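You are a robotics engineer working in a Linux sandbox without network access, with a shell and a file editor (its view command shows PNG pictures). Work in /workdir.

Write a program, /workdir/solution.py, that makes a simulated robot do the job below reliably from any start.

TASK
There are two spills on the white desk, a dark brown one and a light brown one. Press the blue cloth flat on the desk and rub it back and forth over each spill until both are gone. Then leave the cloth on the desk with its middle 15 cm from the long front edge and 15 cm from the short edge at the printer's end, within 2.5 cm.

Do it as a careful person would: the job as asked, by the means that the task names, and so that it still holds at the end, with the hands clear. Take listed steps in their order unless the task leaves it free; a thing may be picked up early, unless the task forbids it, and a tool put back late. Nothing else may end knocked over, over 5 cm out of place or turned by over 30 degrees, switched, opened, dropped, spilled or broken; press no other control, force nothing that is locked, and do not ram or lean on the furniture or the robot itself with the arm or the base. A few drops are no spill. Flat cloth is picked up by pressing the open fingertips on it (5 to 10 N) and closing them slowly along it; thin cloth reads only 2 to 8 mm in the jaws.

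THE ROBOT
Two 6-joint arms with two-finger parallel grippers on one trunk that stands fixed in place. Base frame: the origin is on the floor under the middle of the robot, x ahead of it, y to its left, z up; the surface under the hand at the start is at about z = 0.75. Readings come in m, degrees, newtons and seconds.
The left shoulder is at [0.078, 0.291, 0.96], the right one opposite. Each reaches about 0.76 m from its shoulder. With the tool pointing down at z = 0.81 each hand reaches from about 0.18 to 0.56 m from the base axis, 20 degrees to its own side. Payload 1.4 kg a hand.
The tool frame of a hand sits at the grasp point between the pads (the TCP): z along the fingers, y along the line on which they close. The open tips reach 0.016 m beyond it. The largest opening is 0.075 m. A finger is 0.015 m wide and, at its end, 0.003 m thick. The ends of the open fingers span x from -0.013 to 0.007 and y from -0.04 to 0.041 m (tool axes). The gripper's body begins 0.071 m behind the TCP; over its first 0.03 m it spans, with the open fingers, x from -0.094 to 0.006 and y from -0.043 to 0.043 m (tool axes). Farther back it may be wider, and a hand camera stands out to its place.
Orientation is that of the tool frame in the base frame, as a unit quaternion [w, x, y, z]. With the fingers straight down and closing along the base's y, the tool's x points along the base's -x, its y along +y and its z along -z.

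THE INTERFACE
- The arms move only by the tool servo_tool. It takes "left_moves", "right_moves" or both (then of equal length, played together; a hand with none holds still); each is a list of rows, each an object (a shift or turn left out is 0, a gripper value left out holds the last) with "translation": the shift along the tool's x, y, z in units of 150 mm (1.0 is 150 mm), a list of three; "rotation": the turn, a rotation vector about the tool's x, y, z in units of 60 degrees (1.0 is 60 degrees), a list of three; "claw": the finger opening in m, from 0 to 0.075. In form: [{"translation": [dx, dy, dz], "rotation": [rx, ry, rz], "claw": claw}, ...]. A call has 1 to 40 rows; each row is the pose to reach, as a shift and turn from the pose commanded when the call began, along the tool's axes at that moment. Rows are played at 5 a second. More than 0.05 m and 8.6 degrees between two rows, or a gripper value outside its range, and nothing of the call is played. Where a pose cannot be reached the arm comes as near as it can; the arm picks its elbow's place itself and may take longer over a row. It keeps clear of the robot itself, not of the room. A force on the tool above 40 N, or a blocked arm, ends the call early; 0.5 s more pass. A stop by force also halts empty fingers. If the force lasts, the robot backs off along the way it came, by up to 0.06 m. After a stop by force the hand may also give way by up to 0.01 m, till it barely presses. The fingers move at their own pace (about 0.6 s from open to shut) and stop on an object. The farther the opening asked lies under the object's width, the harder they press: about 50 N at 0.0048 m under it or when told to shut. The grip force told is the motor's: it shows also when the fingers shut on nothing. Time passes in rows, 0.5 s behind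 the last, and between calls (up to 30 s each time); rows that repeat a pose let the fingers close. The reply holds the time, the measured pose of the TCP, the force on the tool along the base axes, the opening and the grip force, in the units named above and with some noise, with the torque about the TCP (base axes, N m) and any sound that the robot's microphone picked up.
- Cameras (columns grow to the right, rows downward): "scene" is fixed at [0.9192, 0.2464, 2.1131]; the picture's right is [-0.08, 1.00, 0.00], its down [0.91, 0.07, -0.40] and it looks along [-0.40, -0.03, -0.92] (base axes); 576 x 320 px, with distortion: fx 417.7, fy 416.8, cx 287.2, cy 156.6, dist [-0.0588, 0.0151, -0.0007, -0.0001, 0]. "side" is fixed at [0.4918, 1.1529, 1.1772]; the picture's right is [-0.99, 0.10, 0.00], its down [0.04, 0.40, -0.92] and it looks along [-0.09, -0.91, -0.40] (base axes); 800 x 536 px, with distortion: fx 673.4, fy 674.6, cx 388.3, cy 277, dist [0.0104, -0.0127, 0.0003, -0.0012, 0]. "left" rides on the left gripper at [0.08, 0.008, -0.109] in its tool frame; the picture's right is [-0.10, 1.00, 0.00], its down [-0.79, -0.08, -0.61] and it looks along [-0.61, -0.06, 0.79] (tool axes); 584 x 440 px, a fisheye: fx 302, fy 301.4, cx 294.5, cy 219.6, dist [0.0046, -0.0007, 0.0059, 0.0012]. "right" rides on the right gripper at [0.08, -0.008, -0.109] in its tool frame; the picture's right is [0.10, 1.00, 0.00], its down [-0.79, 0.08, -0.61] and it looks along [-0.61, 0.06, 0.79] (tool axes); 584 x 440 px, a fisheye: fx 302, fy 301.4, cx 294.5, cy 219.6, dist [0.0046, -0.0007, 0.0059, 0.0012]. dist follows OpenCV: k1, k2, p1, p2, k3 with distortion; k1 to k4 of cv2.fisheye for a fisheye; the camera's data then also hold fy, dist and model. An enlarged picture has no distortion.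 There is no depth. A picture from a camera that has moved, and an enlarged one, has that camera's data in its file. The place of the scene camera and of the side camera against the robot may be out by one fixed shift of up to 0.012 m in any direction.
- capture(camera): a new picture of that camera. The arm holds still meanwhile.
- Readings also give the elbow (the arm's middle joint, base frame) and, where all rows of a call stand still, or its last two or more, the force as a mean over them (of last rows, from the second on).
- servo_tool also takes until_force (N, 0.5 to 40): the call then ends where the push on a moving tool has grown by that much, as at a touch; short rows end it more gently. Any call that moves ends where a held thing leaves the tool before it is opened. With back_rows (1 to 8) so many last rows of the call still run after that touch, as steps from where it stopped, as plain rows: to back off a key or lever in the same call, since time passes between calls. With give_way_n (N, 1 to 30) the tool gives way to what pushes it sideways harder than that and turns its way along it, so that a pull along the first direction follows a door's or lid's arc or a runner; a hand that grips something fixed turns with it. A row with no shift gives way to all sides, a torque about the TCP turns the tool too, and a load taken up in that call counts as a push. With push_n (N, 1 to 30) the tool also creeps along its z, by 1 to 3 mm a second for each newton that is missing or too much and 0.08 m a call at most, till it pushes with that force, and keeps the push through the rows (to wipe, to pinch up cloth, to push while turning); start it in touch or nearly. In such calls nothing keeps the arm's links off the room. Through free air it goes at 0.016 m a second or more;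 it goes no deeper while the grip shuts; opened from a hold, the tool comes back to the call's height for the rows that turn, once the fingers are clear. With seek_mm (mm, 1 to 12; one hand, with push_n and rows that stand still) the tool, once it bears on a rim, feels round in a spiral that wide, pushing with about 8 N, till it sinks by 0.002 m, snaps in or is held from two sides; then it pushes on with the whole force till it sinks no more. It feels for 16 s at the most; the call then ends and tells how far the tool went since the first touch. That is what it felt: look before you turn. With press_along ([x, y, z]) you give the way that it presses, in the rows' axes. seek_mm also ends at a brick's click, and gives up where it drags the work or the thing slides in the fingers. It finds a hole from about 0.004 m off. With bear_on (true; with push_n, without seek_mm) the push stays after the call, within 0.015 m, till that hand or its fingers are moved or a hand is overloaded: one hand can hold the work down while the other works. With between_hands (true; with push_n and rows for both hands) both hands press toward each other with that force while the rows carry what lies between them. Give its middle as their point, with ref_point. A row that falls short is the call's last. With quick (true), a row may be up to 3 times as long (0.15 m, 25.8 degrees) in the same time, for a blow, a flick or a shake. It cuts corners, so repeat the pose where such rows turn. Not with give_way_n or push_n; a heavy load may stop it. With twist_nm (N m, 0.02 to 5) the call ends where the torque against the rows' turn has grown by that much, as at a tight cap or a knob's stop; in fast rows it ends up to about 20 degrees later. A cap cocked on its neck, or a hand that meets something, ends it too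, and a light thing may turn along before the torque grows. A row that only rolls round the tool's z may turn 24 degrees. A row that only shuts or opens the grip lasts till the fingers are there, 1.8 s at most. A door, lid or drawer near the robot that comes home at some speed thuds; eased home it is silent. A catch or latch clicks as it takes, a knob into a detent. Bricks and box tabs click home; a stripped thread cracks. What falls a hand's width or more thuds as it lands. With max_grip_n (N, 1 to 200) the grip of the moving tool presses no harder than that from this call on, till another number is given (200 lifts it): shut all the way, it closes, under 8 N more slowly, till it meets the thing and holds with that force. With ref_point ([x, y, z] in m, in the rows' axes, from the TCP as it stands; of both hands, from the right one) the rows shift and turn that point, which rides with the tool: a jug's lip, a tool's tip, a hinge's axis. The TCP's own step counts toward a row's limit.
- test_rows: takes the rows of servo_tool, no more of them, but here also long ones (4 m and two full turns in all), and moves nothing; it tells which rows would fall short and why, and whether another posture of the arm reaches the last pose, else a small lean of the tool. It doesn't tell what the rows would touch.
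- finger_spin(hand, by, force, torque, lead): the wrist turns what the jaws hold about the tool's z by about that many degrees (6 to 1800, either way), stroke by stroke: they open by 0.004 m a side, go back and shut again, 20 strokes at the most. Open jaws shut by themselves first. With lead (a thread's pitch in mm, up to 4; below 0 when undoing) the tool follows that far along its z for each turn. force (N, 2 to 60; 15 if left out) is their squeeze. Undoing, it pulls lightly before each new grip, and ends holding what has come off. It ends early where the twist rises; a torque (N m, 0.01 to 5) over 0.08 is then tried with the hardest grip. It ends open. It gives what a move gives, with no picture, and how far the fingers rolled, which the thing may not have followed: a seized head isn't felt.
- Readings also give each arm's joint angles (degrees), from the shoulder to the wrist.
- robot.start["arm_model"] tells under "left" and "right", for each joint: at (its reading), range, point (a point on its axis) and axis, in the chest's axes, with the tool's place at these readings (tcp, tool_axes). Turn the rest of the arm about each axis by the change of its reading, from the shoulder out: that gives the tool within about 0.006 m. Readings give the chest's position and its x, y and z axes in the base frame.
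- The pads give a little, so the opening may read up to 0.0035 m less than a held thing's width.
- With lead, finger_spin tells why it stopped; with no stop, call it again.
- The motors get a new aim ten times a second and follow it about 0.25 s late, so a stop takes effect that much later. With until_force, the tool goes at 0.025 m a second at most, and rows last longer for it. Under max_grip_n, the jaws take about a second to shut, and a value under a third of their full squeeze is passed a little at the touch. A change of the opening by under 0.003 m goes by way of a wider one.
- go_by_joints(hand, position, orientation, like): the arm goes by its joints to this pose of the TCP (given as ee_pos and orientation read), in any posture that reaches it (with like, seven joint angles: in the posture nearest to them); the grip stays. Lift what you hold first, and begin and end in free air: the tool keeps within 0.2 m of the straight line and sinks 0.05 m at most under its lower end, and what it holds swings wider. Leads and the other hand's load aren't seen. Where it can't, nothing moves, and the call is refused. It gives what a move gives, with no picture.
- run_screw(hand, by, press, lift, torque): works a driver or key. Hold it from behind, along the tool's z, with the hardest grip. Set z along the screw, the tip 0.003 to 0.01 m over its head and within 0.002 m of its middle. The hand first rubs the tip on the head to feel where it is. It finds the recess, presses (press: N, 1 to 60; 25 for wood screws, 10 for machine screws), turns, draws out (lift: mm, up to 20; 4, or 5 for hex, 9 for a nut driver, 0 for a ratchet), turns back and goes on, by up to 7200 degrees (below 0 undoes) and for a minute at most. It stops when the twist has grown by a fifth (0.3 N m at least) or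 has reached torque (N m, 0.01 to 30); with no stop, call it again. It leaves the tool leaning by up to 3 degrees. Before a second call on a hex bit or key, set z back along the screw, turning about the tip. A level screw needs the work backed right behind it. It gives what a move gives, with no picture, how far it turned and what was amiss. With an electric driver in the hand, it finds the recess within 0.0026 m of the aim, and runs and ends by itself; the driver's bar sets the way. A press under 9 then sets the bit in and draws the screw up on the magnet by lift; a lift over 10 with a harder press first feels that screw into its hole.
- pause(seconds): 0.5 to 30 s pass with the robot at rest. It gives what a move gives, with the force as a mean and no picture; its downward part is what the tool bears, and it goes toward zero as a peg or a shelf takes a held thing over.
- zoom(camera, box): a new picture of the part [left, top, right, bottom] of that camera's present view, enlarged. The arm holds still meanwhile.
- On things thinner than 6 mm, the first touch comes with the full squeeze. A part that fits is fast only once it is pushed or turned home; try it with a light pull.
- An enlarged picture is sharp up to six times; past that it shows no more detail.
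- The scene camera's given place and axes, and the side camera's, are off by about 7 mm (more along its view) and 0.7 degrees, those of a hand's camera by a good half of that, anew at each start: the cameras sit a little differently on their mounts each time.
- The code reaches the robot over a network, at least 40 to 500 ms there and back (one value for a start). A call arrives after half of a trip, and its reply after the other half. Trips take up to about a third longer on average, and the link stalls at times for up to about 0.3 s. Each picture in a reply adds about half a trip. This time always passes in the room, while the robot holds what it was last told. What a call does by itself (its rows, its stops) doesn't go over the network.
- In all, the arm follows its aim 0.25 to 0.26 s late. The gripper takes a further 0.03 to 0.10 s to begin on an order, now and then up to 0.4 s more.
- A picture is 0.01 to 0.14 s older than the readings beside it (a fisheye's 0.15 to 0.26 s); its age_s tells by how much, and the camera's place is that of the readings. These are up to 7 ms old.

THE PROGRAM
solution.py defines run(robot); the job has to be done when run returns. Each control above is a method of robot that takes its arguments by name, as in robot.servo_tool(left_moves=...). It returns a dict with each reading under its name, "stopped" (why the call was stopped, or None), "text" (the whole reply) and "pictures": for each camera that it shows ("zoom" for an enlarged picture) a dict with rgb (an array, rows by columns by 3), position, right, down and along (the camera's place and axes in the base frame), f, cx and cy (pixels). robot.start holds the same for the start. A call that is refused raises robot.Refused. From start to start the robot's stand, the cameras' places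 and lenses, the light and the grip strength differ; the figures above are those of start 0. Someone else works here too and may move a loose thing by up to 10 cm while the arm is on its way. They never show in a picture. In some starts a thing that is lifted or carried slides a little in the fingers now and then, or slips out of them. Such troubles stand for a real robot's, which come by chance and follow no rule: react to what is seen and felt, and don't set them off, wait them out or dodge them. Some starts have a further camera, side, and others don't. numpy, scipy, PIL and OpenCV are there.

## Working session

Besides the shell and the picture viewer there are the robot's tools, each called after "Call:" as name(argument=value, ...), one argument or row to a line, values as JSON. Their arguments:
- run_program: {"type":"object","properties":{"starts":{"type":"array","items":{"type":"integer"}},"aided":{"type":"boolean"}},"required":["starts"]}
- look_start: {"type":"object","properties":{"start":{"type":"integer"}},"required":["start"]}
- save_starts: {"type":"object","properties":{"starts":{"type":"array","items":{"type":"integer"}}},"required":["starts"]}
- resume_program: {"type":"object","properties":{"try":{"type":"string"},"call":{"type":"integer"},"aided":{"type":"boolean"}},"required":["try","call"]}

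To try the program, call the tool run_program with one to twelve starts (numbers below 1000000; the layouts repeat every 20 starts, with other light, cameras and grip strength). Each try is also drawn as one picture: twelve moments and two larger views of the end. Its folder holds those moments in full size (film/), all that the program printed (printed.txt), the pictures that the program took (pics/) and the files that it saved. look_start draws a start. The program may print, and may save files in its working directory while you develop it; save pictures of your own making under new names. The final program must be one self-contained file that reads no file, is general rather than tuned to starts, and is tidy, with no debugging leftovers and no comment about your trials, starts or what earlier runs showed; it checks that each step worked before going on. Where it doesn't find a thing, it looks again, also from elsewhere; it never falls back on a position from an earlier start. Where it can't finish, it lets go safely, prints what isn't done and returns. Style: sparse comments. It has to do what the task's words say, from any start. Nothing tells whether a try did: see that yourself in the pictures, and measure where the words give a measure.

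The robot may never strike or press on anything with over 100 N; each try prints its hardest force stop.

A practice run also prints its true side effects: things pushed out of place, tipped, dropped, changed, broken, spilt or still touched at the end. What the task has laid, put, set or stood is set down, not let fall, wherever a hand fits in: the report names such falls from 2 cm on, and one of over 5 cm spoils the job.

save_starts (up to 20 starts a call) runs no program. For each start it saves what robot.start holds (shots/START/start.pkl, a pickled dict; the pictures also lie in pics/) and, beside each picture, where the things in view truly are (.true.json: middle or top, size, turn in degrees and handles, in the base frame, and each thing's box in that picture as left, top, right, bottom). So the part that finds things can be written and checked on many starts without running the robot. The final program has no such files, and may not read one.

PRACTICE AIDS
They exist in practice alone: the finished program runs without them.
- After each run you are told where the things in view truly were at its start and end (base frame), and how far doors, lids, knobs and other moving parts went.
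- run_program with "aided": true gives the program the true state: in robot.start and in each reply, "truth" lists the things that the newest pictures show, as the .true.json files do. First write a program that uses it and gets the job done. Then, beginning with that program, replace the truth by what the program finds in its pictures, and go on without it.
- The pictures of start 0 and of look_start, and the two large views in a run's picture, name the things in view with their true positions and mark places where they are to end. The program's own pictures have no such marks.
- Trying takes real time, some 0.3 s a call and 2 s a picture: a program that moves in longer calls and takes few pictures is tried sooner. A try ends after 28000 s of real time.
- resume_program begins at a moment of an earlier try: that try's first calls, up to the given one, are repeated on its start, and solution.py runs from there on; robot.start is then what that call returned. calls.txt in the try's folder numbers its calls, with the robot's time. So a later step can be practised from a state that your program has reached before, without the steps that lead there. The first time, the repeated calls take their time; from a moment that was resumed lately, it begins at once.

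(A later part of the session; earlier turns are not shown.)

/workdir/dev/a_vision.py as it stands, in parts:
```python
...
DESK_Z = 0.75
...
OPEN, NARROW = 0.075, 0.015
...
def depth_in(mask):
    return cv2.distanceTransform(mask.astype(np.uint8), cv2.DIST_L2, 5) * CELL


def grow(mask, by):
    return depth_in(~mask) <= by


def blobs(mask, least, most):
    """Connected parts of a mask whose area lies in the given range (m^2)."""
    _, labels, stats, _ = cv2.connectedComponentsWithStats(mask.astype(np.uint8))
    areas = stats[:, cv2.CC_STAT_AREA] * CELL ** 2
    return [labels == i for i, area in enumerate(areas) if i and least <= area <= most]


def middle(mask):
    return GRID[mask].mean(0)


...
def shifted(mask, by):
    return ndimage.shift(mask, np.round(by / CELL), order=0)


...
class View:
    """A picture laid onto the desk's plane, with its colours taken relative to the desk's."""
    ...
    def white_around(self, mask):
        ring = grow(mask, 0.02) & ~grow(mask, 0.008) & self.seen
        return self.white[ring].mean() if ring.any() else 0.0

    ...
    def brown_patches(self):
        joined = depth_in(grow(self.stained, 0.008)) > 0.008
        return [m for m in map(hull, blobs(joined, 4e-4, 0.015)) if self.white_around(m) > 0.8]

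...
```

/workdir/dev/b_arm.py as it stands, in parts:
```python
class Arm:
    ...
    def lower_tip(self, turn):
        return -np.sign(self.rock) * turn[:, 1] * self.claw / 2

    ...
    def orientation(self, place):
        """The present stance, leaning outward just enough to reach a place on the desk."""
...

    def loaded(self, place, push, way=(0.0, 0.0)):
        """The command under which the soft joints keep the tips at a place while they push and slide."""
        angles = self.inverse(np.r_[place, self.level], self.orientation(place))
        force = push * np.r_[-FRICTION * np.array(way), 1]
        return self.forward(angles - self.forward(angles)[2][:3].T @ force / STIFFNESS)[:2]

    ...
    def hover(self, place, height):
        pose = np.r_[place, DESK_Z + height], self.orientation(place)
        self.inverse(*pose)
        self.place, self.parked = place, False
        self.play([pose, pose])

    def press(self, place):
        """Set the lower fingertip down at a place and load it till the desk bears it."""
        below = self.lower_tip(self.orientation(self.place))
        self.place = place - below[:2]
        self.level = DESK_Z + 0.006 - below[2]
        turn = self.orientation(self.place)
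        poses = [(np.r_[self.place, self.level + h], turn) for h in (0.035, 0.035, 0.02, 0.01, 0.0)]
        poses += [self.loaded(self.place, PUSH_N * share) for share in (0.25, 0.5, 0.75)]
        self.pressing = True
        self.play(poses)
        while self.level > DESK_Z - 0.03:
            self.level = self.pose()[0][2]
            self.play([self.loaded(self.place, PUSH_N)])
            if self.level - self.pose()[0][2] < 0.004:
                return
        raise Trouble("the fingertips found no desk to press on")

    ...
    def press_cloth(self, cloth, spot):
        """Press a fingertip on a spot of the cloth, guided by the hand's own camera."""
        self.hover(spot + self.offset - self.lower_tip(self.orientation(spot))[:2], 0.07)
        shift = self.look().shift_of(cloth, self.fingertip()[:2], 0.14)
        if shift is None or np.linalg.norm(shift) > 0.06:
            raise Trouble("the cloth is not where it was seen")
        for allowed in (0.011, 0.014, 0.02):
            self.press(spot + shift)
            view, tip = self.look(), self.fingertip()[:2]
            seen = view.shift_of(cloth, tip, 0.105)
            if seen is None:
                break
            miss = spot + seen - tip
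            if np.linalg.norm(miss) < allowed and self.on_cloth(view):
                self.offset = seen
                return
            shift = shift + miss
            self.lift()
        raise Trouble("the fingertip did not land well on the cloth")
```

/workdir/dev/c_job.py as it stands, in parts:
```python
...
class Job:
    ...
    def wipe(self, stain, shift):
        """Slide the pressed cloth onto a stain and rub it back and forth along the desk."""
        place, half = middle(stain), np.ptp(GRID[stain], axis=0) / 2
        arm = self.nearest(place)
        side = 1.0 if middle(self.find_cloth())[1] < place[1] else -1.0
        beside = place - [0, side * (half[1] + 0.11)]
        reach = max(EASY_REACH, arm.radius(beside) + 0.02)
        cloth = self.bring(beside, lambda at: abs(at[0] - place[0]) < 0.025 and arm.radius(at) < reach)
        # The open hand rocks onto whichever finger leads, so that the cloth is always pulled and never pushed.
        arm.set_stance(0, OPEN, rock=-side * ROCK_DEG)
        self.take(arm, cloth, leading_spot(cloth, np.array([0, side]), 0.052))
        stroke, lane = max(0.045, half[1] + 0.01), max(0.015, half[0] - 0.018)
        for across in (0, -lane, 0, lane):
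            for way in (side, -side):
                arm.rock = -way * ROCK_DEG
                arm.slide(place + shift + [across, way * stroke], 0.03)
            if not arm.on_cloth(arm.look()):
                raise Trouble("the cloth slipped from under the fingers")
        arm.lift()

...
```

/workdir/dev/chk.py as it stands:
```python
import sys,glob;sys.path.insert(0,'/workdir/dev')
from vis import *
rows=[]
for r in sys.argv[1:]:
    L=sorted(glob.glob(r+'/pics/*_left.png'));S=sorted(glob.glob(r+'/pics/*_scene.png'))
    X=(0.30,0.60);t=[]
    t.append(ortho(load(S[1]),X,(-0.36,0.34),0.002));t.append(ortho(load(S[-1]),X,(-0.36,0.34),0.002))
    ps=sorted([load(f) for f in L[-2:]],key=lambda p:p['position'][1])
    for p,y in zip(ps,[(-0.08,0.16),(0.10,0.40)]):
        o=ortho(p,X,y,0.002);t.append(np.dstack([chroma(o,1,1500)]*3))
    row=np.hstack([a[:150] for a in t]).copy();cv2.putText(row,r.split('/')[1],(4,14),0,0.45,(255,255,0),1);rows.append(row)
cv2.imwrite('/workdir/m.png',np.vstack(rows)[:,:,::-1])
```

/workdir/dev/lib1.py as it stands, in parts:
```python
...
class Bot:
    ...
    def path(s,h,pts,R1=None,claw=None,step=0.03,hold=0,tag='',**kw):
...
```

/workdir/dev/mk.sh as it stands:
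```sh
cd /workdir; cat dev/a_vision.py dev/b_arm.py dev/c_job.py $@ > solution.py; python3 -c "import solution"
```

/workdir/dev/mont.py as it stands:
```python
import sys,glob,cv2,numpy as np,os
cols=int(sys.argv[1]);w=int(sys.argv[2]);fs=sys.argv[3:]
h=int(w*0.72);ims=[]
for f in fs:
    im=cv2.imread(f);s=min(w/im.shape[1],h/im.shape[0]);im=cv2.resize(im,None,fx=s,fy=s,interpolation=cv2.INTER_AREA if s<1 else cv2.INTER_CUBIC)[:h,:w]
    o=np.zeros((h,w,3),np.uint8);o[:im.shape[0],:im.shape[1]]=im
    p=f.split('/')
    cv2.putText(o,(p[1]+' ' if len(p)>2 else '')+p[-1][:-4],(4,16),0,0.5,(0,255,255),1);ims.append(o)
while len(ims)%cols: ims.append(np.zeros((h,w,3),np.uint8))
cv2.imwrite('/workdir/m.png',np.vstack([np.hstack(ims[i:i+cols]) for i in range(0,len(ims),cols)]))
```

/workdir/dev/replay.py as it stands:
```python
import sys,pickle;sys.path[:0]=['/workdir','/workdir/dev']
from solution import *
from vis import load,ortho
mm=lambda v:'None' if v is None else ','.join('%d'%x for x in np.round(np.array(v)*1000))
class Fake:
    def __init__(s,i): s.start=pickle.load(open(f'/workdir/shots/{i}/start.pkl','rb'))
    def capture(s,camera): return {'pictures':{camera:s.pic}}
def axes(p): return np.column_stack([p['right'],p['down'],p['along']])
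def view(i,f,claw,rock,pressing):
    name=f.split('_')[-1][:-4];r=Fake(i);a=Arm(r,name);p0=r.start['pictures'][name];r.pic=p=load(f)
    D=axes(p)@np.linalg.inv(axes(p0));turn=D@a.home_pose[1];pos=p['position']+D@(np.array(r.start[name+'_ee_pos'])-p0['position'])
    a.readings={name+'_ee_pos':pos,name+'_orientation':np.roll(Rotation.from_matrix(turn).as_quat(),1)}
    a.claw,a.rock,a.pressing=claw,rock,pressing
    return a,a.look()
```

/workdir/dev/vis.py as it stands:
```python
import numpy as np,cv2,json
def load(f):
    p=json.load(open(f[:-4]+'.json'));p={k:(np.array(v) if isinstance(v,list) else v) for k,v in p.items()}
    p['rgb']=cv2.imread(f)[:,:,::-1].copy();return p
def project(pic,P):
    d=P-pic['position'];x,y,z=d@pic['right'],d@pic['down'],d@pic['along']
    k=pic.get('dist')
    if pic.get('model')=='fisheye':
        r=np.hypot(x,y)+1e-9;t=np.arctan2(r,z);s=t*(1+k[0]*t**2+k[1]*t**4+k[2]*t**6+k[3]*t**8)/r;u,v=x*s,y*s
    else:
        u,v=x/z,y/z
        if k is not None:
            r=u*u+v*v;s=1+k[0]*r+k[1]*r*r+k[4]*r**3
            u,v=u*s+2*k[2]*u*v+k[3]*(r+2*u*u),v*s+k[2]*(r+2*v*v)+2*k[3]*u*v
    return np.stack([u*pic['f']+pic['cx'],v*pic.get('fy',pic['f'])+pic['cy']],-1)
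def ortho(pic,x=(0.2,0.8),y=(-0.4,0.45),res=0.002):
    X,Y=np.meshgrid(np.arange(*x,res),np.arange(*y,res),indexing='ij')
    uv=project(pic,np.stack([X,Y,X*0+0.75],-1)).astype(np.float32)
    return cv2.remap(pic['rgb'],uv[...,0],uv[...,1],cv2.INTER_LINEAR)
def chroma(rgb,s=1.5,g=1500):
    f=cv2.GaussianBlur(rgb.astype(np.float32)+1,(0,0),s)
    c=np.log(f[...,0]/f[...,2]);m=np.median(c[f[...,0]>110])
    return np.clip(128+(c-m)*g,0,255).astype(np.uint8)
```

View /workdir/m.png

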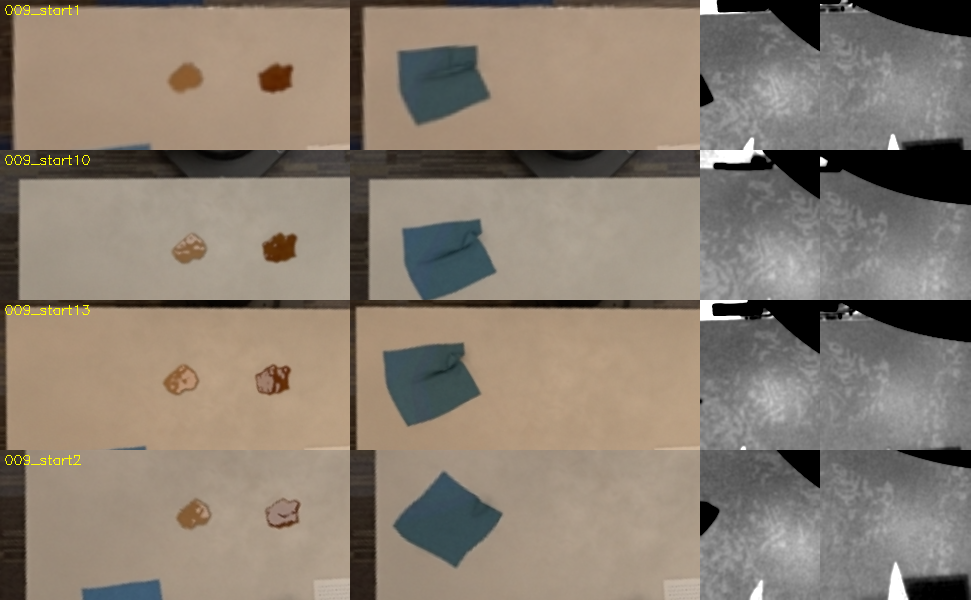

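Call:
run_program(
  starts=[4,5,7,8,11,12,14,15,16,17],
)

```text
start 4: the program ran to its end; ended at 231 s after 108 calls; force stops 0; side effects: none; picture: runs/010_start4/film.png
truly, at the start (base frame, m): cleaning cloth middle [0.688, -0.122, 0.751], its own corners [[0.599, -0.05, 0.751], [0.616, -0.207, 0.751], [0.773, -0.192, 0.751], [0.756, -0.036, 0.751]], 100% lying open; desk right end top [0.52, 0.18, 0.75], turned -90.0 degrees; spray bottle trigger middle [0.714, -0.269, 0.975], turned to -0.0 degrees (shut 0.0, open 20.0); rubber stamp middle [0.665, 0.195, 0.789], turned -85.0 degrees; spray bottle middle [0.75, -0.275, 0.885], turned -10.0 degrees; index card middle [0.638, 0.325, 0.751], turned -87.0 degrees
truly, at the end (base frame, m): cleaning cloth middle [0.48, -0.168, 0.751], its own corners [[0.464, -0.065, 0.751], [0.377, -0.159, 0.751], [0.484, -0.272, 0.751], [0.571, -0.147, 0.751]], 87% lying open; desk right end top [0.52, 0.18, 0.75], turned -90.0 degrees; stapler arm middle [0.67, 0.468, 0.791], turned to -0.0 degrees (shut 0.0, open 9.0); index card middle [0.638, 0.325, 0.751], turned -87.0 degrees
truly, parts that move: spray bottle trigger turns from 0 (shut) to 20 (open) degrees: -0 at the start, -0 to -0 on the way, -0 at the end; stapler arm turns from 0 (shut) to 9 (open) degrees: -0 at the start, -0 to -0 on the way, -0 at the end; hole punch lever turns from 0 (shut) to 16 (open) degrees: -0 at the start, -0 to -0 on the way, -0 at the end; printer toner door turns from 0 (shut) to 88 (open) degrees: -0 at the start, -0 to -0 on the way, -0 at the end; top drawer unit drawer slides from 0 (shut) to 455 (open) mm: 0 at the start, 0 to 0 on the way, 0 at the end; ink pad lid turns from 0 (shut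) to 180 (open) degrees: 180 at the start, 180 to 180 on the way, 180 at the end; printer paper drawer slides from 0 (shut) to 320 (open) mm: 0 at the start, 0 to 0 on the way, 0 at the end; middle drawer unit drawer slides from 0 (shut) to 455 (open) mm: 0 at the start, 0 to 0 on the way, 0 at the end
No trace is left where the cloth wiped.
The cloth's middle lies 1 mm from its place.

start 5: the program ran to its end; ended at 185 s after 90 calls; force stops 0; side effects: none; picture: runs/010_start5/film.png
truly, at the start (base frame, m): cleaning cloth middle [0.638, -0.122, 0.751], its own corners [[0.549, -0.05, 0.751], [0.566, -0.207, 0.751], [0.723, -0.192, 0.751], [0.706, -0.036, 0.751]], 100% lying open; desk right end top [0.47, 0.18, 0.75], turned -90.0 degrees; spray bottle trigger middle [0.664, -0.269, 0.975], turned to -0.0 degrees (shut 0.0, open 20.0); rubber stamp middle [0.615, 0.195, 0.789], turned -85.0 degrees; spray bottle middle [0.7, -0.275, 0.885], turned -10.0 degrees; index card middle [0.588, 0.325, 0.751], turned -87.0 degrees
truly, at the end (base frame, m): cleaning cloth middle [0.435, -0.16, 0.751], its own corners [[0.442, -0.046, 0.751], [0.337, -0.139, 0.751], [0.419, -0.27, 0.751], [0.533, -0.166, 0.751]], 93% lying open; desk right end top [0.47, 0.18, 0.75], turned -90.0 degrees; stapler arm middle [0.62, 0.469, 0.791], turned to -0.0 degrees (shut 0.0, open 9.0); index card middle [0.588, 0.325, 0.751], turned -87.0 degrees; stapler middle [0.62, 0.47, 0.766], turned -76.0 degrees; spray bottle trigger middle [0.664, -0.269, 0.975], turned to -0.0 degrees (shut 0.0, open 20.0)
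truly, parts that move: spray bottle trigger turns from 0 (shut) to 20 (open) degrees: -0 at the start, -0 to -0 on the way, -0 at the end; stapler arm turns from 0 (shut) to 9 (open) degrees: -0 at the start, -0 to -0 on the way, -0 at the end; hole punch lever turns from 0 (shut) to 16 (open) degrees: -0 at the start, -0 to -0 on the way, -0 at the end; ink pad lid turns from 0 (shut) to 180 (open) degrees: 180 at the start, 180 to 180 on the way, 180 at the end; printer toner door turns from 0 (shut) to 88 (open) degrees: -0 at the start, -0 to -0 on the way, -0 at the end; top drawer unit drawer slides from 0 (shut) to 455 (open) mm: 0 at the start, 0 to 0 on the way, 0 at the end; printer power button slides from 0 (shut) to 2 (open) mm: -0 at the start, -0 to -0 on the way, -0 at the end; printer paper drawer slides from 0 (shut) to 320 (open) mm: 0 at the start, 0 to 0 on the way, 0 at the end
No trace is left where the cloth wiped.
The cloth's middle lies 8 mm from its place.

start 7: the program ran to its end; ended at 201 s after 98 calls; force stops 0; side effects: none; picture: runs/010_start7/film.png
truly, at the start (base frame, m): cleaning cloth middle [0.688, -0.122, 0.751], its own corners [[0.599, -0.05, 0.751], [0.616, -0.207, 0.751], [0.773, -0.192, 0.751], [0.756, -0.036, 0.751]], 100% lying open; desk right end top [0.52, 0.18, 0.75], turned -90.0 degrees; spray bottle trigger middle [0.714, -0.269, 0.975], turned to -0.0 degrees (shut 0.0, open 20.0); rubber stamp middle [0.665, 0.195, 0.789], turned -85.0 degrees; spray bottle middle [0.75, -0.275, 0.885], turned -10.0 degrees
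truly, at the end (base frame, m): cleaning cloth middle [0.472, -0.168, 0.751], its own corners [[0.501, -0.062, 0.751], [0.372, -0.129, 0.751], [0.433, -0.266, 0.751], [0.573, -0.199, 0.751]], 97% lying open; desk right end top [0.52, 0.18, 0.75], turned -90.0 degrees; stapler arm middle [0.67, 0.468, 0.791], turned to -0.0 degrees (shut 0.0, open 9.0); index card middle [0.638, 0.325, 0.751], turned -87.0 degrees
truly, parts that move: spray bottle trigger turns from 0 (shut) to 20 (open) degrees: -0 at the start, -0 to -0 on the way, -0 at the end; stapler arm turns from 0 (shut) to 9 (open) degrees: -0 at the start, -0 to -0 on the way, -0 at the end; hole punch lever turns from 0 (shut) to 16 (open) degrees: -0 at the start, -0 to -0 on the way, -0 at the end; ink pad lid turns from 0 (shut) to 180 (open) degrees: 180 at the start, 180 to 180 on the way, 180 at the end; printer toner door turns from 0 (shut) to 88 (open) degrees: -0 at the start, -0 to -0 on the way, -0 at the end; top drawer unit drawer slides from 0 (shut) to 455 (open) mm: 0 at the start, 0 to 0 on the way, 0 at the end; printer power button slides from 0 (shut) to 2 (open) mm: -0 at the start, -0 to -0 on the way, -0 at the end; printer paper drawer slides from 0 (shut) to 320 (open) mm: 0 at the start, 0 to 0 on the way, 0 at the end
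No trace is left where the cloth wiped.
The cloth's middle lies 7 mm from its place.

start 8: the program ran to its end; ended at 219 s after 90 calls; force stops 0; side effects: none; picture: runs/010_start8/film.png
truly, at the start (base frame, m): cleaning cloth middle [0.638, -0.122, 0.751], its own corners [[0.549, -0.05, 0.751], [0.566, -0.207, 0.751], [0.723, -0.192, 0.751], [0.706, -0.036, 0.751]], 100% lying open; desk right end top [0.47, 0.18, 0.75], turned -90.0 degrees; rubber stamp middle [0.615, 0.195, 0.789], turned -85.0 degrees; spray bottle trigger middle [0.664, -0.269, 0.975], turned to -0.0 degrees (shut 0.0, open 20.0); index card middle [0.588, 0.325, 0.751], turned -87.0 degrees; spray bottle middle [0.7, -0.275, 0.885], turned -10.0 degrees; hole punch lever middle [0.69, 0.306, 0.808], turned to -0.0 degrees (shut 0.0, open 16.0); ink pad middle [0.698, 0.162, 0.758], turned -90.0 degrees; hole punch middle [0.7, 0.305, 0.769], turned -98.0 degrees; stapler arm middle [0.62, 0.469, 0.791], turned to -0.0 degrees (shut 0.0, open 9.0); stapler middle [0.62, 0.47, 0.766], turned -76.0 degrees
truly, at the end (base frame, m): cleaning cloth middle [0.431, -0.171, 0.751], its own corners [[0.459, -0.064, 0.751], [0.335, -0.129, 0.751], [0.394, -0.271, 0.751], [0.528, -0.195, 0.751]], 95% lying open; desk right end top [0.47, 0.18, 0.75], turned -90.0 degrees; stapler arm middle [0.62, 0.469, 0.791], turned to -0.0 degrees (shut 0.0, open 9.0); index card middle [0.588, 0.325, 0.751], turned -87.0 degrees; stapler middle [0.62, 0.47, 0.766], turned -76.0 degrees; spray bottle trigger middle [0.664, -0.269, 0.975], turned to -0.0 degrees (shut 0.0, open 20.0)
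truly, parts that move: spray bottle trigger turns from 0 (shut) to 20 (open) degrees: -0 at the start, -0 to -0 on the way, -0 at the end; hole punch lever turns from 0 (shut) to 16 (open) degrees: -0 at the start, -0 to -0 on the way, -0 at the end; stapler arm turns from 0 (shut) to 9 (open) degrees: -0 at the start, -0 to -0 on the way, -0 at the end; printer toner door turns from 0 (shut) to 88 (open) degrees: -0 at the start, -0 to -0 on the way, -0 at the end; ink pad lid turns from 0 (shut) to 180 (open) degrees: 180 at the start, 180 to 180 on the way, 180 at the end; top drawer unit drawer slides from 0 (shut) to 455 (open) mm: 0 at the start, 0 to 0 on the way, 0 at the end; printer paper drawer slides from 0 (shut) to 320 (open) mm: 0 at the start, 0 to 0 on the way, 0 at the end
No trace is left where the cloth wiped.
The cloth's middle lies 5 mm from its place.

start 11: the program ran to its end; ended at 204 s after 99 calls; force stops 0; side effects: none; picture: runs/010_start11/film.png
truly, at the start (base frame, m): cleaning cloth middle [0.638, -0.122, 0.751], its own corners [[0.549, -0.05, 0.751], [0.566, -0.207, 0.751], [0.723, -0.192, 0.751], [0.706, -0.036, 0.751]], 100% lying open; desk right end top [0.47, 0.18, 0.75], turned -90.0 degrees; spray bottle trigger middle [0.664, -0.269, 0.975], turned to -0.0 degrees (shut 0.0, open 20.0); spray bottle middle [0.7, -0.275, 0.885], turned -10.0 degrees; rubber stamp middle [0.615, 0.195, 0.789], turned -85.0 degrees; index card middle [0.588, 0.325, 0.751], turned -87.0 degrees
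truly, at the end (base frame, m): cleaning cloth middle [0.428, -0.166, 0.751], its own corners [[0.344, -0.115, 0.751], [0.387, -0.266, 0.751], [0.524, -0.195, 0.751], [0.449, -0.062, 0.751]], 91% lying open; desk right end top [0.47, 0.18, 0.75], turned -90.0 degrees; stapler arm middle [0.62, 0.469, 0.791], turned to -0.0 degrees (shut 0.0, open 9.0); index card middle [0.588, 0.325, 0.751], turned -87.0 degrees; stapler middle [0.62, 0.47, 0.766], turned -76.0 degrees; spray bottle trigger middle [0.664, -0.269, 0.975], turned to -0.0 degrees (shut 0.0, open 20.0)
truly, parts that move: spray bottle trigger turns from 0 (shut) to 20 (open) degrees: -0 at the start, -0 to -0 on the way, -0 at the end; stapler arm turns from 0 (shut) to 9 (open) degrees: -0 at the start, -0 to -0 on the way, -0 at the end; hole punch lever turns from 0 (shut) to 16 (open) degrees: -0 at the start, -0 to -0 on the way, -0 at the end; ink pad lid turns from 0 (shut) to 180 (open) degrees: 180 at the start, 180 to 180 on the way, 180 at the end; printer toner door turns from 0 (shut) to 88 (open) degrees: -0 at the start, -0 to -0 on the way, -0 at the end; top drawer unit drawer slides from 0 (shut) to 455 (open) mm: 0 at the start, 0 to 0 on the way, 0 at the end; printer power button slides from 0 (shut) to 2 (open) mm: -0 at the start, -0 to -0 on the way, -0 at the end; printer paper drawer slides from 0 (shut) to 320 (open) mm: 0 at the start, 0 to 0 on the way, 0 at the end
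No trace is left where the cloth wiped.
The cloth's middle lies 2 mm from its place.

start 12: the program ran to its end; ended at 187 s after 86 calls; force stops 0; side effects: none; picture: runs/010_start12/film.png
truly, at the start (base frame, m): cleaning cloth middle [0.638, -0.072, 0.751], its own corners [[0.549, 0.0, 0.751], [0.566, -0.157, 0.751], [0.723, -0.142, 0.751], [0.706, 0.014, 0.751]], 100% lying open; desk right end top [0.47, 0.23, 0.75], turned -90.0 degrees; spray bottle trigger middle [0.664, -0.219, 0.975], turned to -0.0 degrees (shut 0.0, open 20.0); spray bottle middle [0.7, -0.225, 0.885], turned -10.0 degrees; rubber stamp middle [0.615, 0.245, 0.789], turned -85.0 degrees; index card middle [0.588, 0.375, 0.751], turned -87.0 degrees
truly, at the end (base frame, m): cleaning cloth middle [0.422, -0.117, 0.751], its own corners [[0.369, -0.017, 0.751], [0.331, -0.167, 0.751], [0.479, -0.21, 0.751], [0.503, -0.056, 0.751]], 95% lying open; desk right end top [0.47, 0.23, 0.75], turned -90.0 degrees; index card middle [0.588, 0.375, 0.751], turned -87.0 degrees; stapler arm middle [0.62, 0.519, 0.791], turned to -0.0 degrees (shut 0.0, open 9.0); stapler middle [0.62, 0.52, 0.766], turned -76.0 degrees; rubber stamp middle [0.615, 0.245, 0.789], turned -85.0 degrees
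truly, parts that move: spray bottle trigger turns from 0 (shut) to 20 (open) degrees: -0 at the start, -0 to -0 on the way, -0 at the end; stapler arm turns from 0 (shut) to 9 (open) degrees: -0 at the start, -0 to -0 on the way, -0 at the end; hole punch lever turns from 0 (shut) to 16 (open) degrees: -0 at the start, -0 to -0 on the way, -0 at the end; printer toner door turns from 0 (shut) to 88 (open) degrees: -0 at the start, -0 to -0 on the way, -0 at the end; ink pad lid turns from 0 (shut) to 180 (open) degrees: 180 at the start, 180 to 180 on the way, 180 at the end; top drawer unit drawer slides from 0 (shut) to 455 (open) mm: 0 at the start, 0 to 0 on the way, 0 at the end; printer power button slides from 0 (shut) to 2 (open) mm: -0 at the start, -0 to -0 on the way, -0 at the end; printer paper drawer slides from 0 (shut) to 320 (open) mm: 0 at the start, 0 to 0 on the way, 0 at the end
No trace is left where the cloth wiped.
The cloth's middle lies 6 mm from its place.

start 14: the program ran to its end; ended at 172 s after 82 calls; force stops 0; side effects: none; picture: runs/010_start14/film.png
truly, at the start (base frame, m): cleaning cloth middle [0.638, -0.122, 0.751], its own corners [[0.549, -0.05, 0.751], [0.566, -0.207, 0.751], [0.723, -0.192, 0.751], [0.706, -0.036, 0.751]], 100% lying open; desk right end top [0.47, 0.18, 0.75], turned -90.0 degrees; spray bottle trigger middle [0.664, -0.269, 0.975], turned to -0.0 degrees (shut 0.0, open 20.0); spray bottle middle [0.7, -0.275, 0.885], turned -10.0 degrees; rubber stamp middle [0.615, 0.195, 0.789], turned -85.0 degrees; index card middle [0.588, 0.325, 0.751], turned -87.0 degrees; ink pad middle [0.698, 0.162, 0.758], turned -90.0 degrees; hole punch lever middle [0.69, 0.306,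 0.808], turned to -0.0 degrees (shut 0.0, open 16.0)
truly, at the end (base frame, m): cleaning cloth middle [0.421, -0.168, 0.751], its own corners [[0.327, -0.135, 0.751], [0.397, -0.276, 0.751], [0.522, -0.184, 0.751], [0.429, -0.061, 0.751]], 94% lying open; desk right end top [0.47, 0.18, 0.75], turned -90.0 degrees; stapler arm middle [0.62, 0.469, 0.791], turned to -0.0 degrees (shut 0.0, open 9.0); index card middle [0.588, 0.325, 0.751], turned -87.0 degrees; stapler middle [0.62, 0.47, 0.766], turned -76.0 degrees; spray bottle trigger middle [0.664, -0.269, 0.975], turned to -0.0 degrees (shut 0.0, open 20.0)
truly, parts that move: spray bottle trigger turns from 0 (shut) to 20 (open) degrees: -0 at the start, -0 to -0 on the way, -0 at the end; hole punch lever turns from 0 (shut) to 16 (open) degrees: -0 at the start, -0 to -0 on the way, -0 at the end; stapler arm turns from 0 (shut) to 9 (open) degrees: -0 at the start, -0 to -0 on the way, -0 at the end; ink pad lid turns from 0 (shut) to 180 (open) degrees: 180 at the start, 180 to 180 on the way, 180 at the end; printer toner door turns from 0 (shut) to 88 (open) degrees: -0 at the start, -0 to -0 on the way, -0 at the end; top drawer unit drawer slides from 0 (shut) to 455 (open) mm: 0 at the start, 0 to 0 on the way, 0 at the end; printer power button slides from 0 (shut) to 2 (open) mm: -0 at the start, -0 to -0 on the way, -0 at the end; printer paper drawer slides from 0 (shut) to 320 (open) mm: 0 at the start, 0 to 0 on the way, 0 at the end
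No trace is left where the cloth wiped.
The cloth's middle lies 7 mm from its place.

start 15: the program ran to its end; ended at 212 s after 126 calls; force stops 0; side effects: none; picture: runs/010_start15/film.png
truly, at the start (base frame, m): cleaning cloth middle [0.688, -0.122, 0.751], its own corners [[0.599, -0.05, 0.751], [0.616, -0.207, 0.751], [0.773, -0.192, 0.751], [0.756, -0.036, 0.751]], 100% lying open; desk right end top [0.52, 0.18, 0.75], turned -90.0 degrees; rubber stamp middle [0.665, 0.195, 0.789], turned -85.0 degrees; index card middle [0.638, 0.325, 0.751], turned -87.0 degrees; ink pad middle [0.748, 0.162, 0.758], turned -90.0 degrees; hole punch lever middle [0.74, 0.306, 0.808], turned to -0.0 degrees (shut 0.0, open 16.0); spray bottle trigger middle [0.714, -0.269, 0.975], turned to -0.0 degrees (shut 0.0, open 20.0); hole punch middle [0.75, 0.305, 0.769], turned -98.0 degrees
truly, at the end (base frame, m): cleaning cloth middle [0.484, -0.165, 0.751], its own corners [[0.39, -0.103, 0.751], [0.42, -0.256, 0.751], [0.573, -0.227, 0.751], [0.543, -0.073, 0.751]], 100% lying open; desk right end top [0.52, 0.18, 0.75], turned -90.0 degrees; stapler arm middle [0.67, 0.468, 0.791], turned to -0.0 degrees (shut 0.0, open 9.0); index card middle [0.638, 0.325, 0.751], turned -87.0 degrees
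truly, parts that move: hole punch lever turns from 0 (shut) to 16 (open) degrees: -0 at the start, -0 to -0 on the way, -0 at the end; spray bottle trigger turns from 0 (shut) to 20 (open) degrees: -0 at the start, -0 to -0 on the way, -0 at the end; stapler arm turns from 0 (shut) to 9 (open) degrees: -0 at the start, -0 to -0 on the way, -0 at the end; printer toner door turns from 0 (shut) to 88 (open) degrees: -0 at the start, -0 to -0 on the way, -0 at the end; ink pad lid turns from 0 (shut) to 180 (open) degrees: 180 at the start, 180 to 180 on the way, 180 at the end; top drawer unit drawer slides from 0 (shut) to 455 (open) mm: 0 at the start, 0 to 0 on the way, 0 at the end; printer power button slides from 0 (shut) to 2 (open) mm: -0 at the start, -0 to -0 on the way, -0 at the end; printer paper drawer slides from 0 (shut) to 320 (open) mm: 0 at the start, 0 to 0 on the way, 0 at the end
clean_desk: the fingertip did not land well on the cloth
clean_desk: the fingertip did not land well on the cloth
clean_desk: the fingertip did not land well on the cloth
clean_desk: the fingertip did not land well on the cloth
clean_desk: the fingertip did not land well on the cloth
clean_desk: the fingertip did not land well on the cloth
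Not done: the desk is not clean.
The cloth's middle lies 5 mm from its place.

start 16: the program ran to its end; ended at 190 s after 102 calls; force stops 0; side effects: none; picture: runs/010_start16/film.png
truly, at the start (base frame, m): cleaning cloth middle [0.638, -0.122, 0.751], its own corners [[0.549, -0.05, 0.751], [0.566, -0.207, 0.751], [0.723, -0.192, 0.751], [0.706, -0.036, 0.751]], 100% lying open; desk right end top [0.47, 0.18, 0.75], turned -90.0 degrees; rubber stamp middle [0.615, 0.195, 0.789], turned -85.0 degrees; index card middle [0.588, 0.325, 0.751], turned -87.0 degrees; hole punch lever middle [0.69, 0.306, 0.808], turned to -0.0 degrees (shut 0.0, open 16.0); ink pad middle [0.698, 0.162, 0.758], turned -90.0 degrees; spray bottle trigger middle [0.664, -0.269, 0.975], turned to -0.0 degrees (shut 0.0, open 20.0); hole punch middle [0.7, 0.305, 0.769], turned -98.0 degrees; stapler arm middle [0.62, 0.469, 0.791], turned to -0.0 degrees (shut 0.0, open 9.0); stapler middle [0.62, 0.47, 0.766], turned -76.0 degrees; spray bottle middle [0.7, -0.275, 0.885], turned -10.0 degrees; ink pad lid middle [0.772, 0.162, 0.753], turned to 180.0 degrees (shut 0.0, open 180.0)
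truly, at the end (base frame, m): cleaning cloth middle [0.424, -0.164, 0.752], its own corners [[0.428, -0.059, 0.751], [0.328, -0.125, 0.751], [0.397, -0.265, 0.751], [0.524, -0.178, 0.751]], 91% lying open; desk right end top [0.47, 0.18, 0.75], turned -90.0 degrees; stapler arm middle [0.62, 0.469, 0.791], turned to -0.0 degrees (shut 0.0, open 9.0); index card middle [0.588, 0.325, 0.751], turned -87.0 degrees; stapler middle [0.62, 0.47, 0.766], turned -76.0 degrees; spray bottle trigger middle [0.664, -0.269, 0.975], turned to -0.0 degrees (shut 0.0, open 20.0)
truly, parts that move: hole punch lever turns from 0 (shut) to 16 (open) degrees: -0 at the start, -0 to -0 on the way, -0 at the end; spray bottle trigger turns from 0 (shut) to 20 (open) degrees: -0 at the start, -0 to -0 on the way, -0 at the end; stapler arm turns from 0 (shut) to 9 (open) degrees: -0 at the start, -0 to -0 on the way, -0 at the end; ink pad lid turns from 0 (shut) to 180 (open) degrees: 180 at the start, 180 to 180 on the way, 180 at the end; printer power button slides from 0 (shut) to 2 (open) mm: -0 at the start, -0 to -0 on the way, -0 at the end; printer toner door turns from 0 (shut) to 88 (open) degrees: -0 at the start, -0 to -0 on the way, -0 at the end; top drawer unit drawer slides from 0 (shut) to 455 (open) mm: 0 at the start, 0 to 0 on the way, 0 at the end; printer paper drawer slides from 0 (shut) to 320 (open) mm: 0 at the start, 0 to 0 on the way, 0 at the end
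No trace is left where the cloth wiped.
The cloth's middle lies 7 mm from its place.

start 17: the program ran to its end; ended at 207 s after 94 calls; force stops 0; side effects: none; picture: runs/010_start17/film.png
truly, at the start (base frame, m): cleaning cloth middle [0.638, -0.122, 0.751], its own corners [[0.549, -0.05, 0.751], [0.566, -0.207, 0.751], [0.723, -0.192, 0.751], [0.706, -0.036, 0.751]], 100% lying open; desk right end top [0.47, 0.18, 0.75], turned -90.0 degrees; rubber stamp middle [0.615, 0.195, 0.789], turned -85.0 degrees; spray bottle trigger middle [0.664, -0.269, 0.975], turned to -0.0 degrees (shut 0.0, open 20.0); index card middle [0.588, 0.325, 0.751], turned -87.0 degrees; spray bottle middle [0.7, -0.275, 0.885], turned -10.0 degrees; hole punch lever middle [0.69, 0.306, 0.808], turned to -0.0 degrees (shut 0.0, open 16.0); ink pad middle [0.698, 0.162, 0.758], turned -90.0 degrees; hole punch middle [0.7, 0.305, 0.769], turned -98.0 degrees; stapler arm middle [0.62, 0.469, 0.791], turned to -0.0 degrees (shut 0.0, open 9.0); stapler middle [0.62, 0.47, 0.766], turned -76.0 degrees
truly, at the end (base frame, m): cleaning cloth middle [0.431, -0.174, 0.751], its own corners [[0.514, -0.112, 0.751], [0.381, -0.078, 0.751], [0.34, -0.223, 0.751], [0.49, -0.266, 0.751]], 95% lying open; desk right end top [0.47, 0.18, 0.75], turned -90.0 degrees; stapler arm middle [0.62, 0.469, 0.791], turned to -0.0 degrees (shut 0.0, open 9.0); index card middle [0.588, 0.325, 0.751], turned -87.0 degrees; stapler middle [0.62, 0.47, 0.766], turned -76.0 degrees; spray bottle trigger middle [0.664, -0.269, 0.975], turned to -0.0 degrees (shut 0.0, open 20.0)
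truly, parts that move: spray bottle trigger turns from 0 (shut) to 20 (open) degrees: -0 at the start, -0 to -0 on the way, -0 at the end; hole punch lever turns from 0 (shut) to 16 (open) degrees: -0 at the start, -0 to -0 on the way, -0 at the end; stapler arm turns from 0 (shut) to 9 (open) degrees: -0 at the start, -0 to -0 on the way, -0 at the end; ink pad lid turns from 0 (shut) to 180 (open) degrees: 180 at the start, 180 to 180 on the way, 180 at the end; printer toner door turns from 0 (shut) to 88 (open) degrees: -0 at the start, -0 to -0 on the way, -0 at the end; top drawer unit drawer slides from 0 (shut) to 455 (open) mm: 0 at the start, 0 to 0 on the way, 0 at the end; printer power button slides from 0 (shut) to 2 (open) mm: -0 at the start, -0 to -0 on the way, -0 at the end; printer paper drawer slides from 0 (shut) to 320 (open) mm: 0 at the start, 0 to 0 on the way, 0 at the end
No trace is left where the cloth wiped.
The cloth's middle lies 6 mm from its place.
```

```bash
cd /workdir; head -28 runs/010_start15/log.txt | cut -c1-90; L=$(ls runs/010_start15/pics/*_left.png | sed -n '4,5p'); echo $L; python3 dev/mont.py 2 560 $L
```

```text
hover l t3 want 270,450 at 269,449,947 F-2.0 
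hover r t6 want 270,-450 at 267,-447,950 F-1.4 
brown_patches ['461,18 a28', '462,203 a29', '654,191 a20']
hover l t9 want 404,58 at 403,60,923 F-1.7 
brown_patches ['465,167 a32', '480,-11 a31']
hover l t11 want 403,217 at 404,217,918 F0.8 
brown_patches ['484,182 a37', '500,-8 a34']
hover l t14 want 270,450 at 271,450,947 F0.4 
goal 469,-171
cloth 676,-125 a256
hover r t19 want 620,-125 at 623,-127,825 F-1.1 
shift_of 14,2
press r t23 want 634,-123 at 632,-123,748 F5.6 
shift_of 18,2
slide r t30 want 414,-123 at 417,-122,750 F6.6 
hover r t35 want 270,-450 at 269,-450,950 F-1.3 
cloth 467,-119 a255
hover l t40 want 467,-106 at 470,-106,825 F-1.6 
shift_of 22,-24
press l t44 want 488,-130 at 490,-131,765 F4.6 
shift_of 10,-20
press l t50 want 447,-119 at 446,-117,762 F7.7 
shift_of 14,-20
press l t56 want 498,-132 at 498,-134,766 F5.9 
shift_of 6,-18
hover l t62 want 270,450 at 269,448,950 F-2.1 
cloth 469,-117 a255
hover l t67 want 469,-104 at 471,-105,826 F-0.2 
runs/010_start15/pics/028_left.png runs/010_start15/pics/032_left.png
```

View /workdir/m.png

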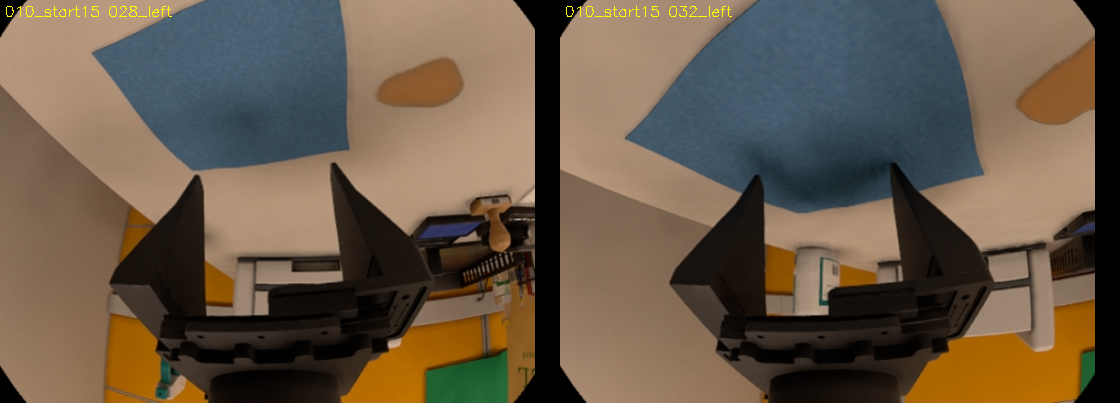

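```bash
cd /workdir && python3 - <<'E'
b=open('dev/b_arm.py').read()
b=b.replace('''    def loaded(self''','''    def over(self, spot):
        """The hand's place at which its lower fingertip is over a spot."""
        place = spot
        for _ in range(8):
            place = (place + spot - self.lower_tip(self.orientation(place))[:2]) / 2
        return place

    def loaded(self''')
old=b[b.index('    def press(self'):b.index('        poses = [(np.r_[self.place, self.level + h]')]
b=b.replace(old,'''    def press(self, spot):
        """Set the lower fingertip down on a spot and load it till the desk bears it."""
        self.place = self.over(spot)
        turn = self.orientation(self.place)
        self.level = DESK_Z + 0.006 - self.lower_tip(turn)[2]
''')
b=b.replace("self.hover(spot + self.offset - self.lower_tip(self.orientation(spot))[:2], 0.07)","self.hover(self.over(spot + self.offset), 0.07)")
b=b.replace("(0.011, 0.014, 0.02)","(0.011, 0.014, 0.03)")
open('dev/b_arm.py','w').write(b)
c=open('dev/c_job.py').read()
c=c.replace("side * (half[1] + 0.11)","side * (half[1] + 0.09)")
open('dev/c_job.py','w').write(c)
E
sh dev/mk.sh dev/z_debug.py; for s in 4 5 7 8 11 12 14 16 17; do echo $s $(grep -E '^(inspect|press|shift_of)' runs/010_start$s/log.txt | awk '{printf "%s ", $2}'); done; python3 dev/chk.py runs/010_start{4,5,7,8,11,12,14,16,17}
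```

```text
4 14,12 r 18,12 16,-12 l 8,-10 l 10,-10 l 8,-6 16,-12 l 8,-8 10,6 r 12,4 [] 16,12 r 16,6 16,12 r 18,6
5 -6,-4 r -4,-4 -20,-12 l -26,-10 -22,-12 l -22,-8 -8,-2 r -10,-2 [] -14,-8 r -14,-8
7 -4,2 r -20,2 r -16,0 -16,-14 l -12,-8 -20,-12 l -16,-8 -14,10 r -22,0 r -22,2 [] -6,-6 r -12,-8
8 18,-4 r 18,-8 8,-2 l 8,0 6,-4 l 12,-2 12,-2 r 10,-4 [] 16,-10 r 12,-12
11 6,0 r 8,-2 4,-10 l -4,-6 2,-12 l -2,-6 4,-8 l 0,-2 6,-2 r 8,-4 [] 4,0 r 6,-2
12 4,8 r 14,12 r 18,12 8,12 l 8,14 6,12 l 8,14 10,-2 r 12,0 []
14 10,14 r 12,14 14,-24 l 4,-24 12,-20 l 2,-18 6,10 r 4,6 []
16 12,14 r 2,10 8,-8 l 2,-6 8,-8 l 6,-2 0,14 r -4,4 [] 8,6 r 4,0
17 2,12 r 0,12 -2,26 l 4,24 l -4,26 -4,20 l -2,18 -2,14 r -4,10 [] 0,8 r 2,6
```

View /workdir/m.png

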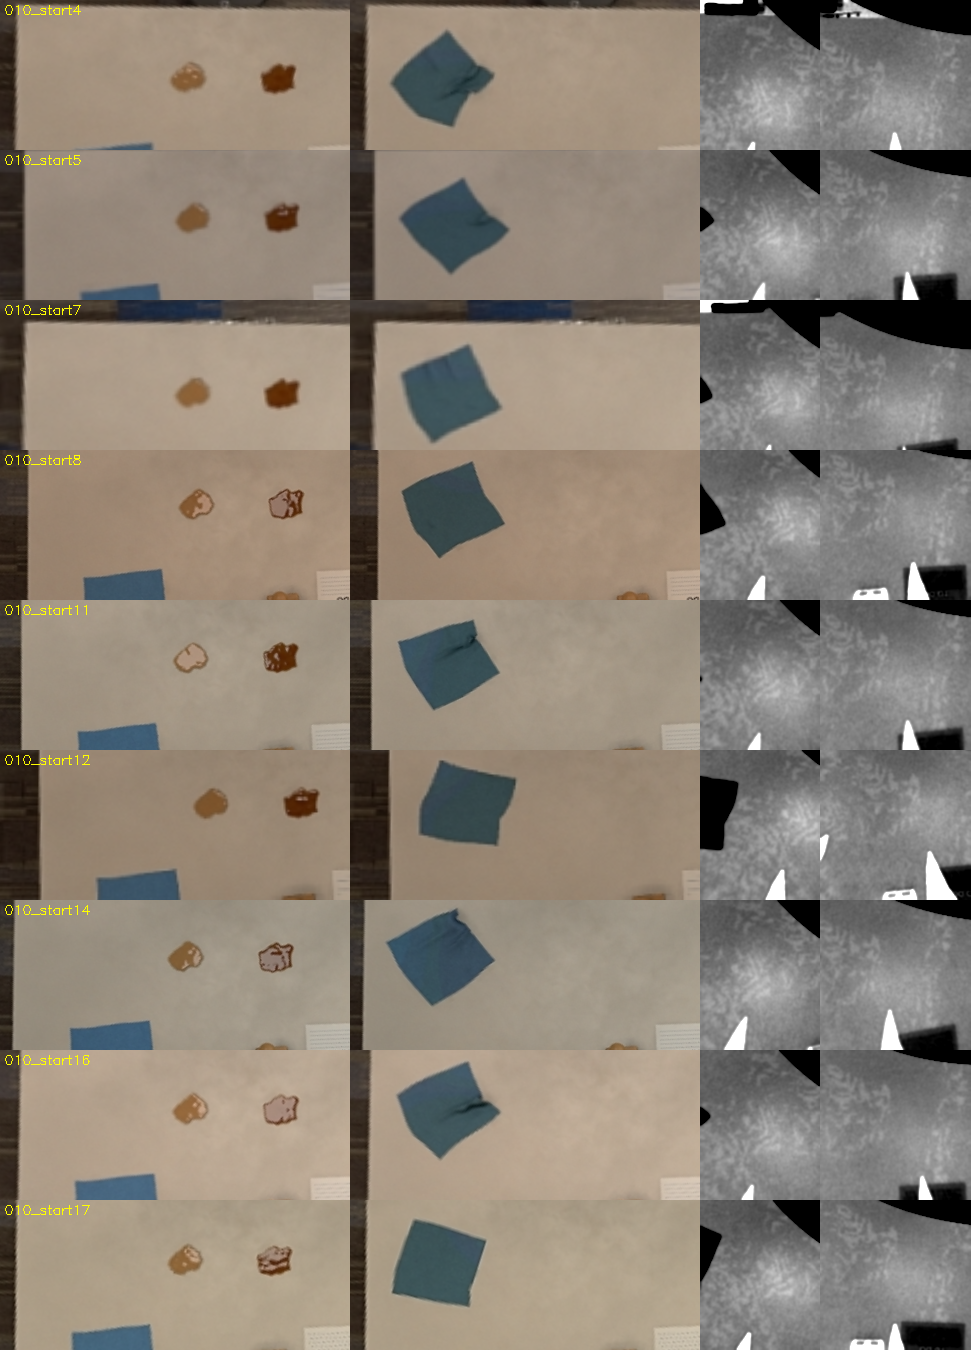

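```bash
cd /workdir && cat > dev/margin.py <<'E'
import sys,glob;sys.path.insert(0,'/workdir/dev')
from replay import *
def top(self,region,floor):
    bare = depth_in(self.white | self.stained) > 0.008
    weight = (bare & self.white).astype(np.float32)
    usual = (cv2.GaussianBlur(self.brown * weight, (0, 0), 15) / (cv2.GaussianBlur(weight, (0, 0), 15) + 1e-6))
    if floor: usual=np.maximum(usual,np.median(self.brown[region&bare]))
    d=cv2.GaussianBlur(self.brown, (0, 0), 1) - usual
    for t in np.r_[.3,.2,.15,np.arange(.1,0,-.005)]:
        marks = [m for m in blobs(bare&(d>t), 2e-5, 0.03) if region[m].mean() > 0.5 and self.white_around(m) > 0.75]
        if marks: return '%.3f@%s'%(t,mm(middle(marks[0])-middle(region)))
for r in sys.argv[1:]:
    i=int(r.split('start')[1])%40;L=sorted(glob.glob(r+'/pics/*_left.png'));S=sorted(glob.glob(r+'/pics/*_scene.png'))
    P=sorted(View(load(S[1])).brown_patches(),key=lambda m:middle(m)[0])[:2];out=[]
    for p,f,g in zip(P,L[1:3],L[-2:]):
        o=min(view(i,f,OPEN,0,0)[1].brown_patches(),key=lambda m:np.linalg.norm(middle(m)-middle(p)))
        s=middle(o)-middle(p);w=shifted(p,s);v=view(i,g,OPEN,0,0)[1]
        out.append('%s iou%.2f %s %s'%(mm(s),(w&o).sum()/(w|o).sum(),top(v,grow(w,.11),0),top(v,grow(w,.11),1)))
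    print(r[5:],' | '.join(out))
E
python3 dev/margin.py runs/009_* runs/010_start{4,5,7,8,11,12,14,16,17}
```

```text
009_start1 3,10 iou0.90 0.015@-13,30 0.015@-13,30 | 7,17 iou0.90 0.015@-2,35 0.015@-2,35
009_start10 -12,-10 iou0.96 0.015@39,24 0.015@39,24 | -17,-22 iou0.83 0.020@41,106 0.020@41,106
009_start13 16,11 iou0.94 0.015@-44,32 0.015@-14,30 | 16,15 iou0.93 0.020@29,47 0.020@29,47
009_start2 -6,-9 iou0.95 0.020@65,66 0.020@65,66 | -15,-9 iou0.58 0.015@-39,34 0.015@44,10
010_start4 18,-25 iou0.86 0.015@0,41 0.015@0,41 | 24,-14 iou0.92 0.015@-81,-56 0.010@-43,-10
010_start5 -18,-13 iou0.93 0.015@88,111 0.015@88,111 | -20,-15 iou0.96 0.020@64,61 0.020@64,61
010_start7 -23,-14 iou0.94 0.020@36,104 0.020@36,104 | -22,-15 iou0.93 0.015@35,24 0.015@35,24
010_start8 -2,-6 iou0.98 0.010@-79,-74 0.010@-26,-54 | 3,2 iou0.96 0.020@12,55 0.020@12,55
010_start11 13,-10 iou0.94 0.015@-29,-56 0.015@32,131 | 7,-18 iou0.89 0.020@63,67 0.020@63,67
010_start12 0,15 iou0.96 0.015@-23,23 0.015@-23,23 | 6,21 iou0.95 0.025@13,9 0.025@13,9
010_start14 12,-28 iou0.93 0.015@-5,-85 0.015@-3,40 | 18,-14 iou0.92 0.015@38,25 0.015@38,25
010_start16 10,-14 iou0.92 0.015@12,7 0.015@12,7 | 3,-14 iou0.56 0.015@-53,36 0.010@-28,-48
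010_start17 -4,25 iou0.94 0.020@27,30 0.020@27,30 | -14,20 iou0.94 0.020@119,77 0.015@35,21
```

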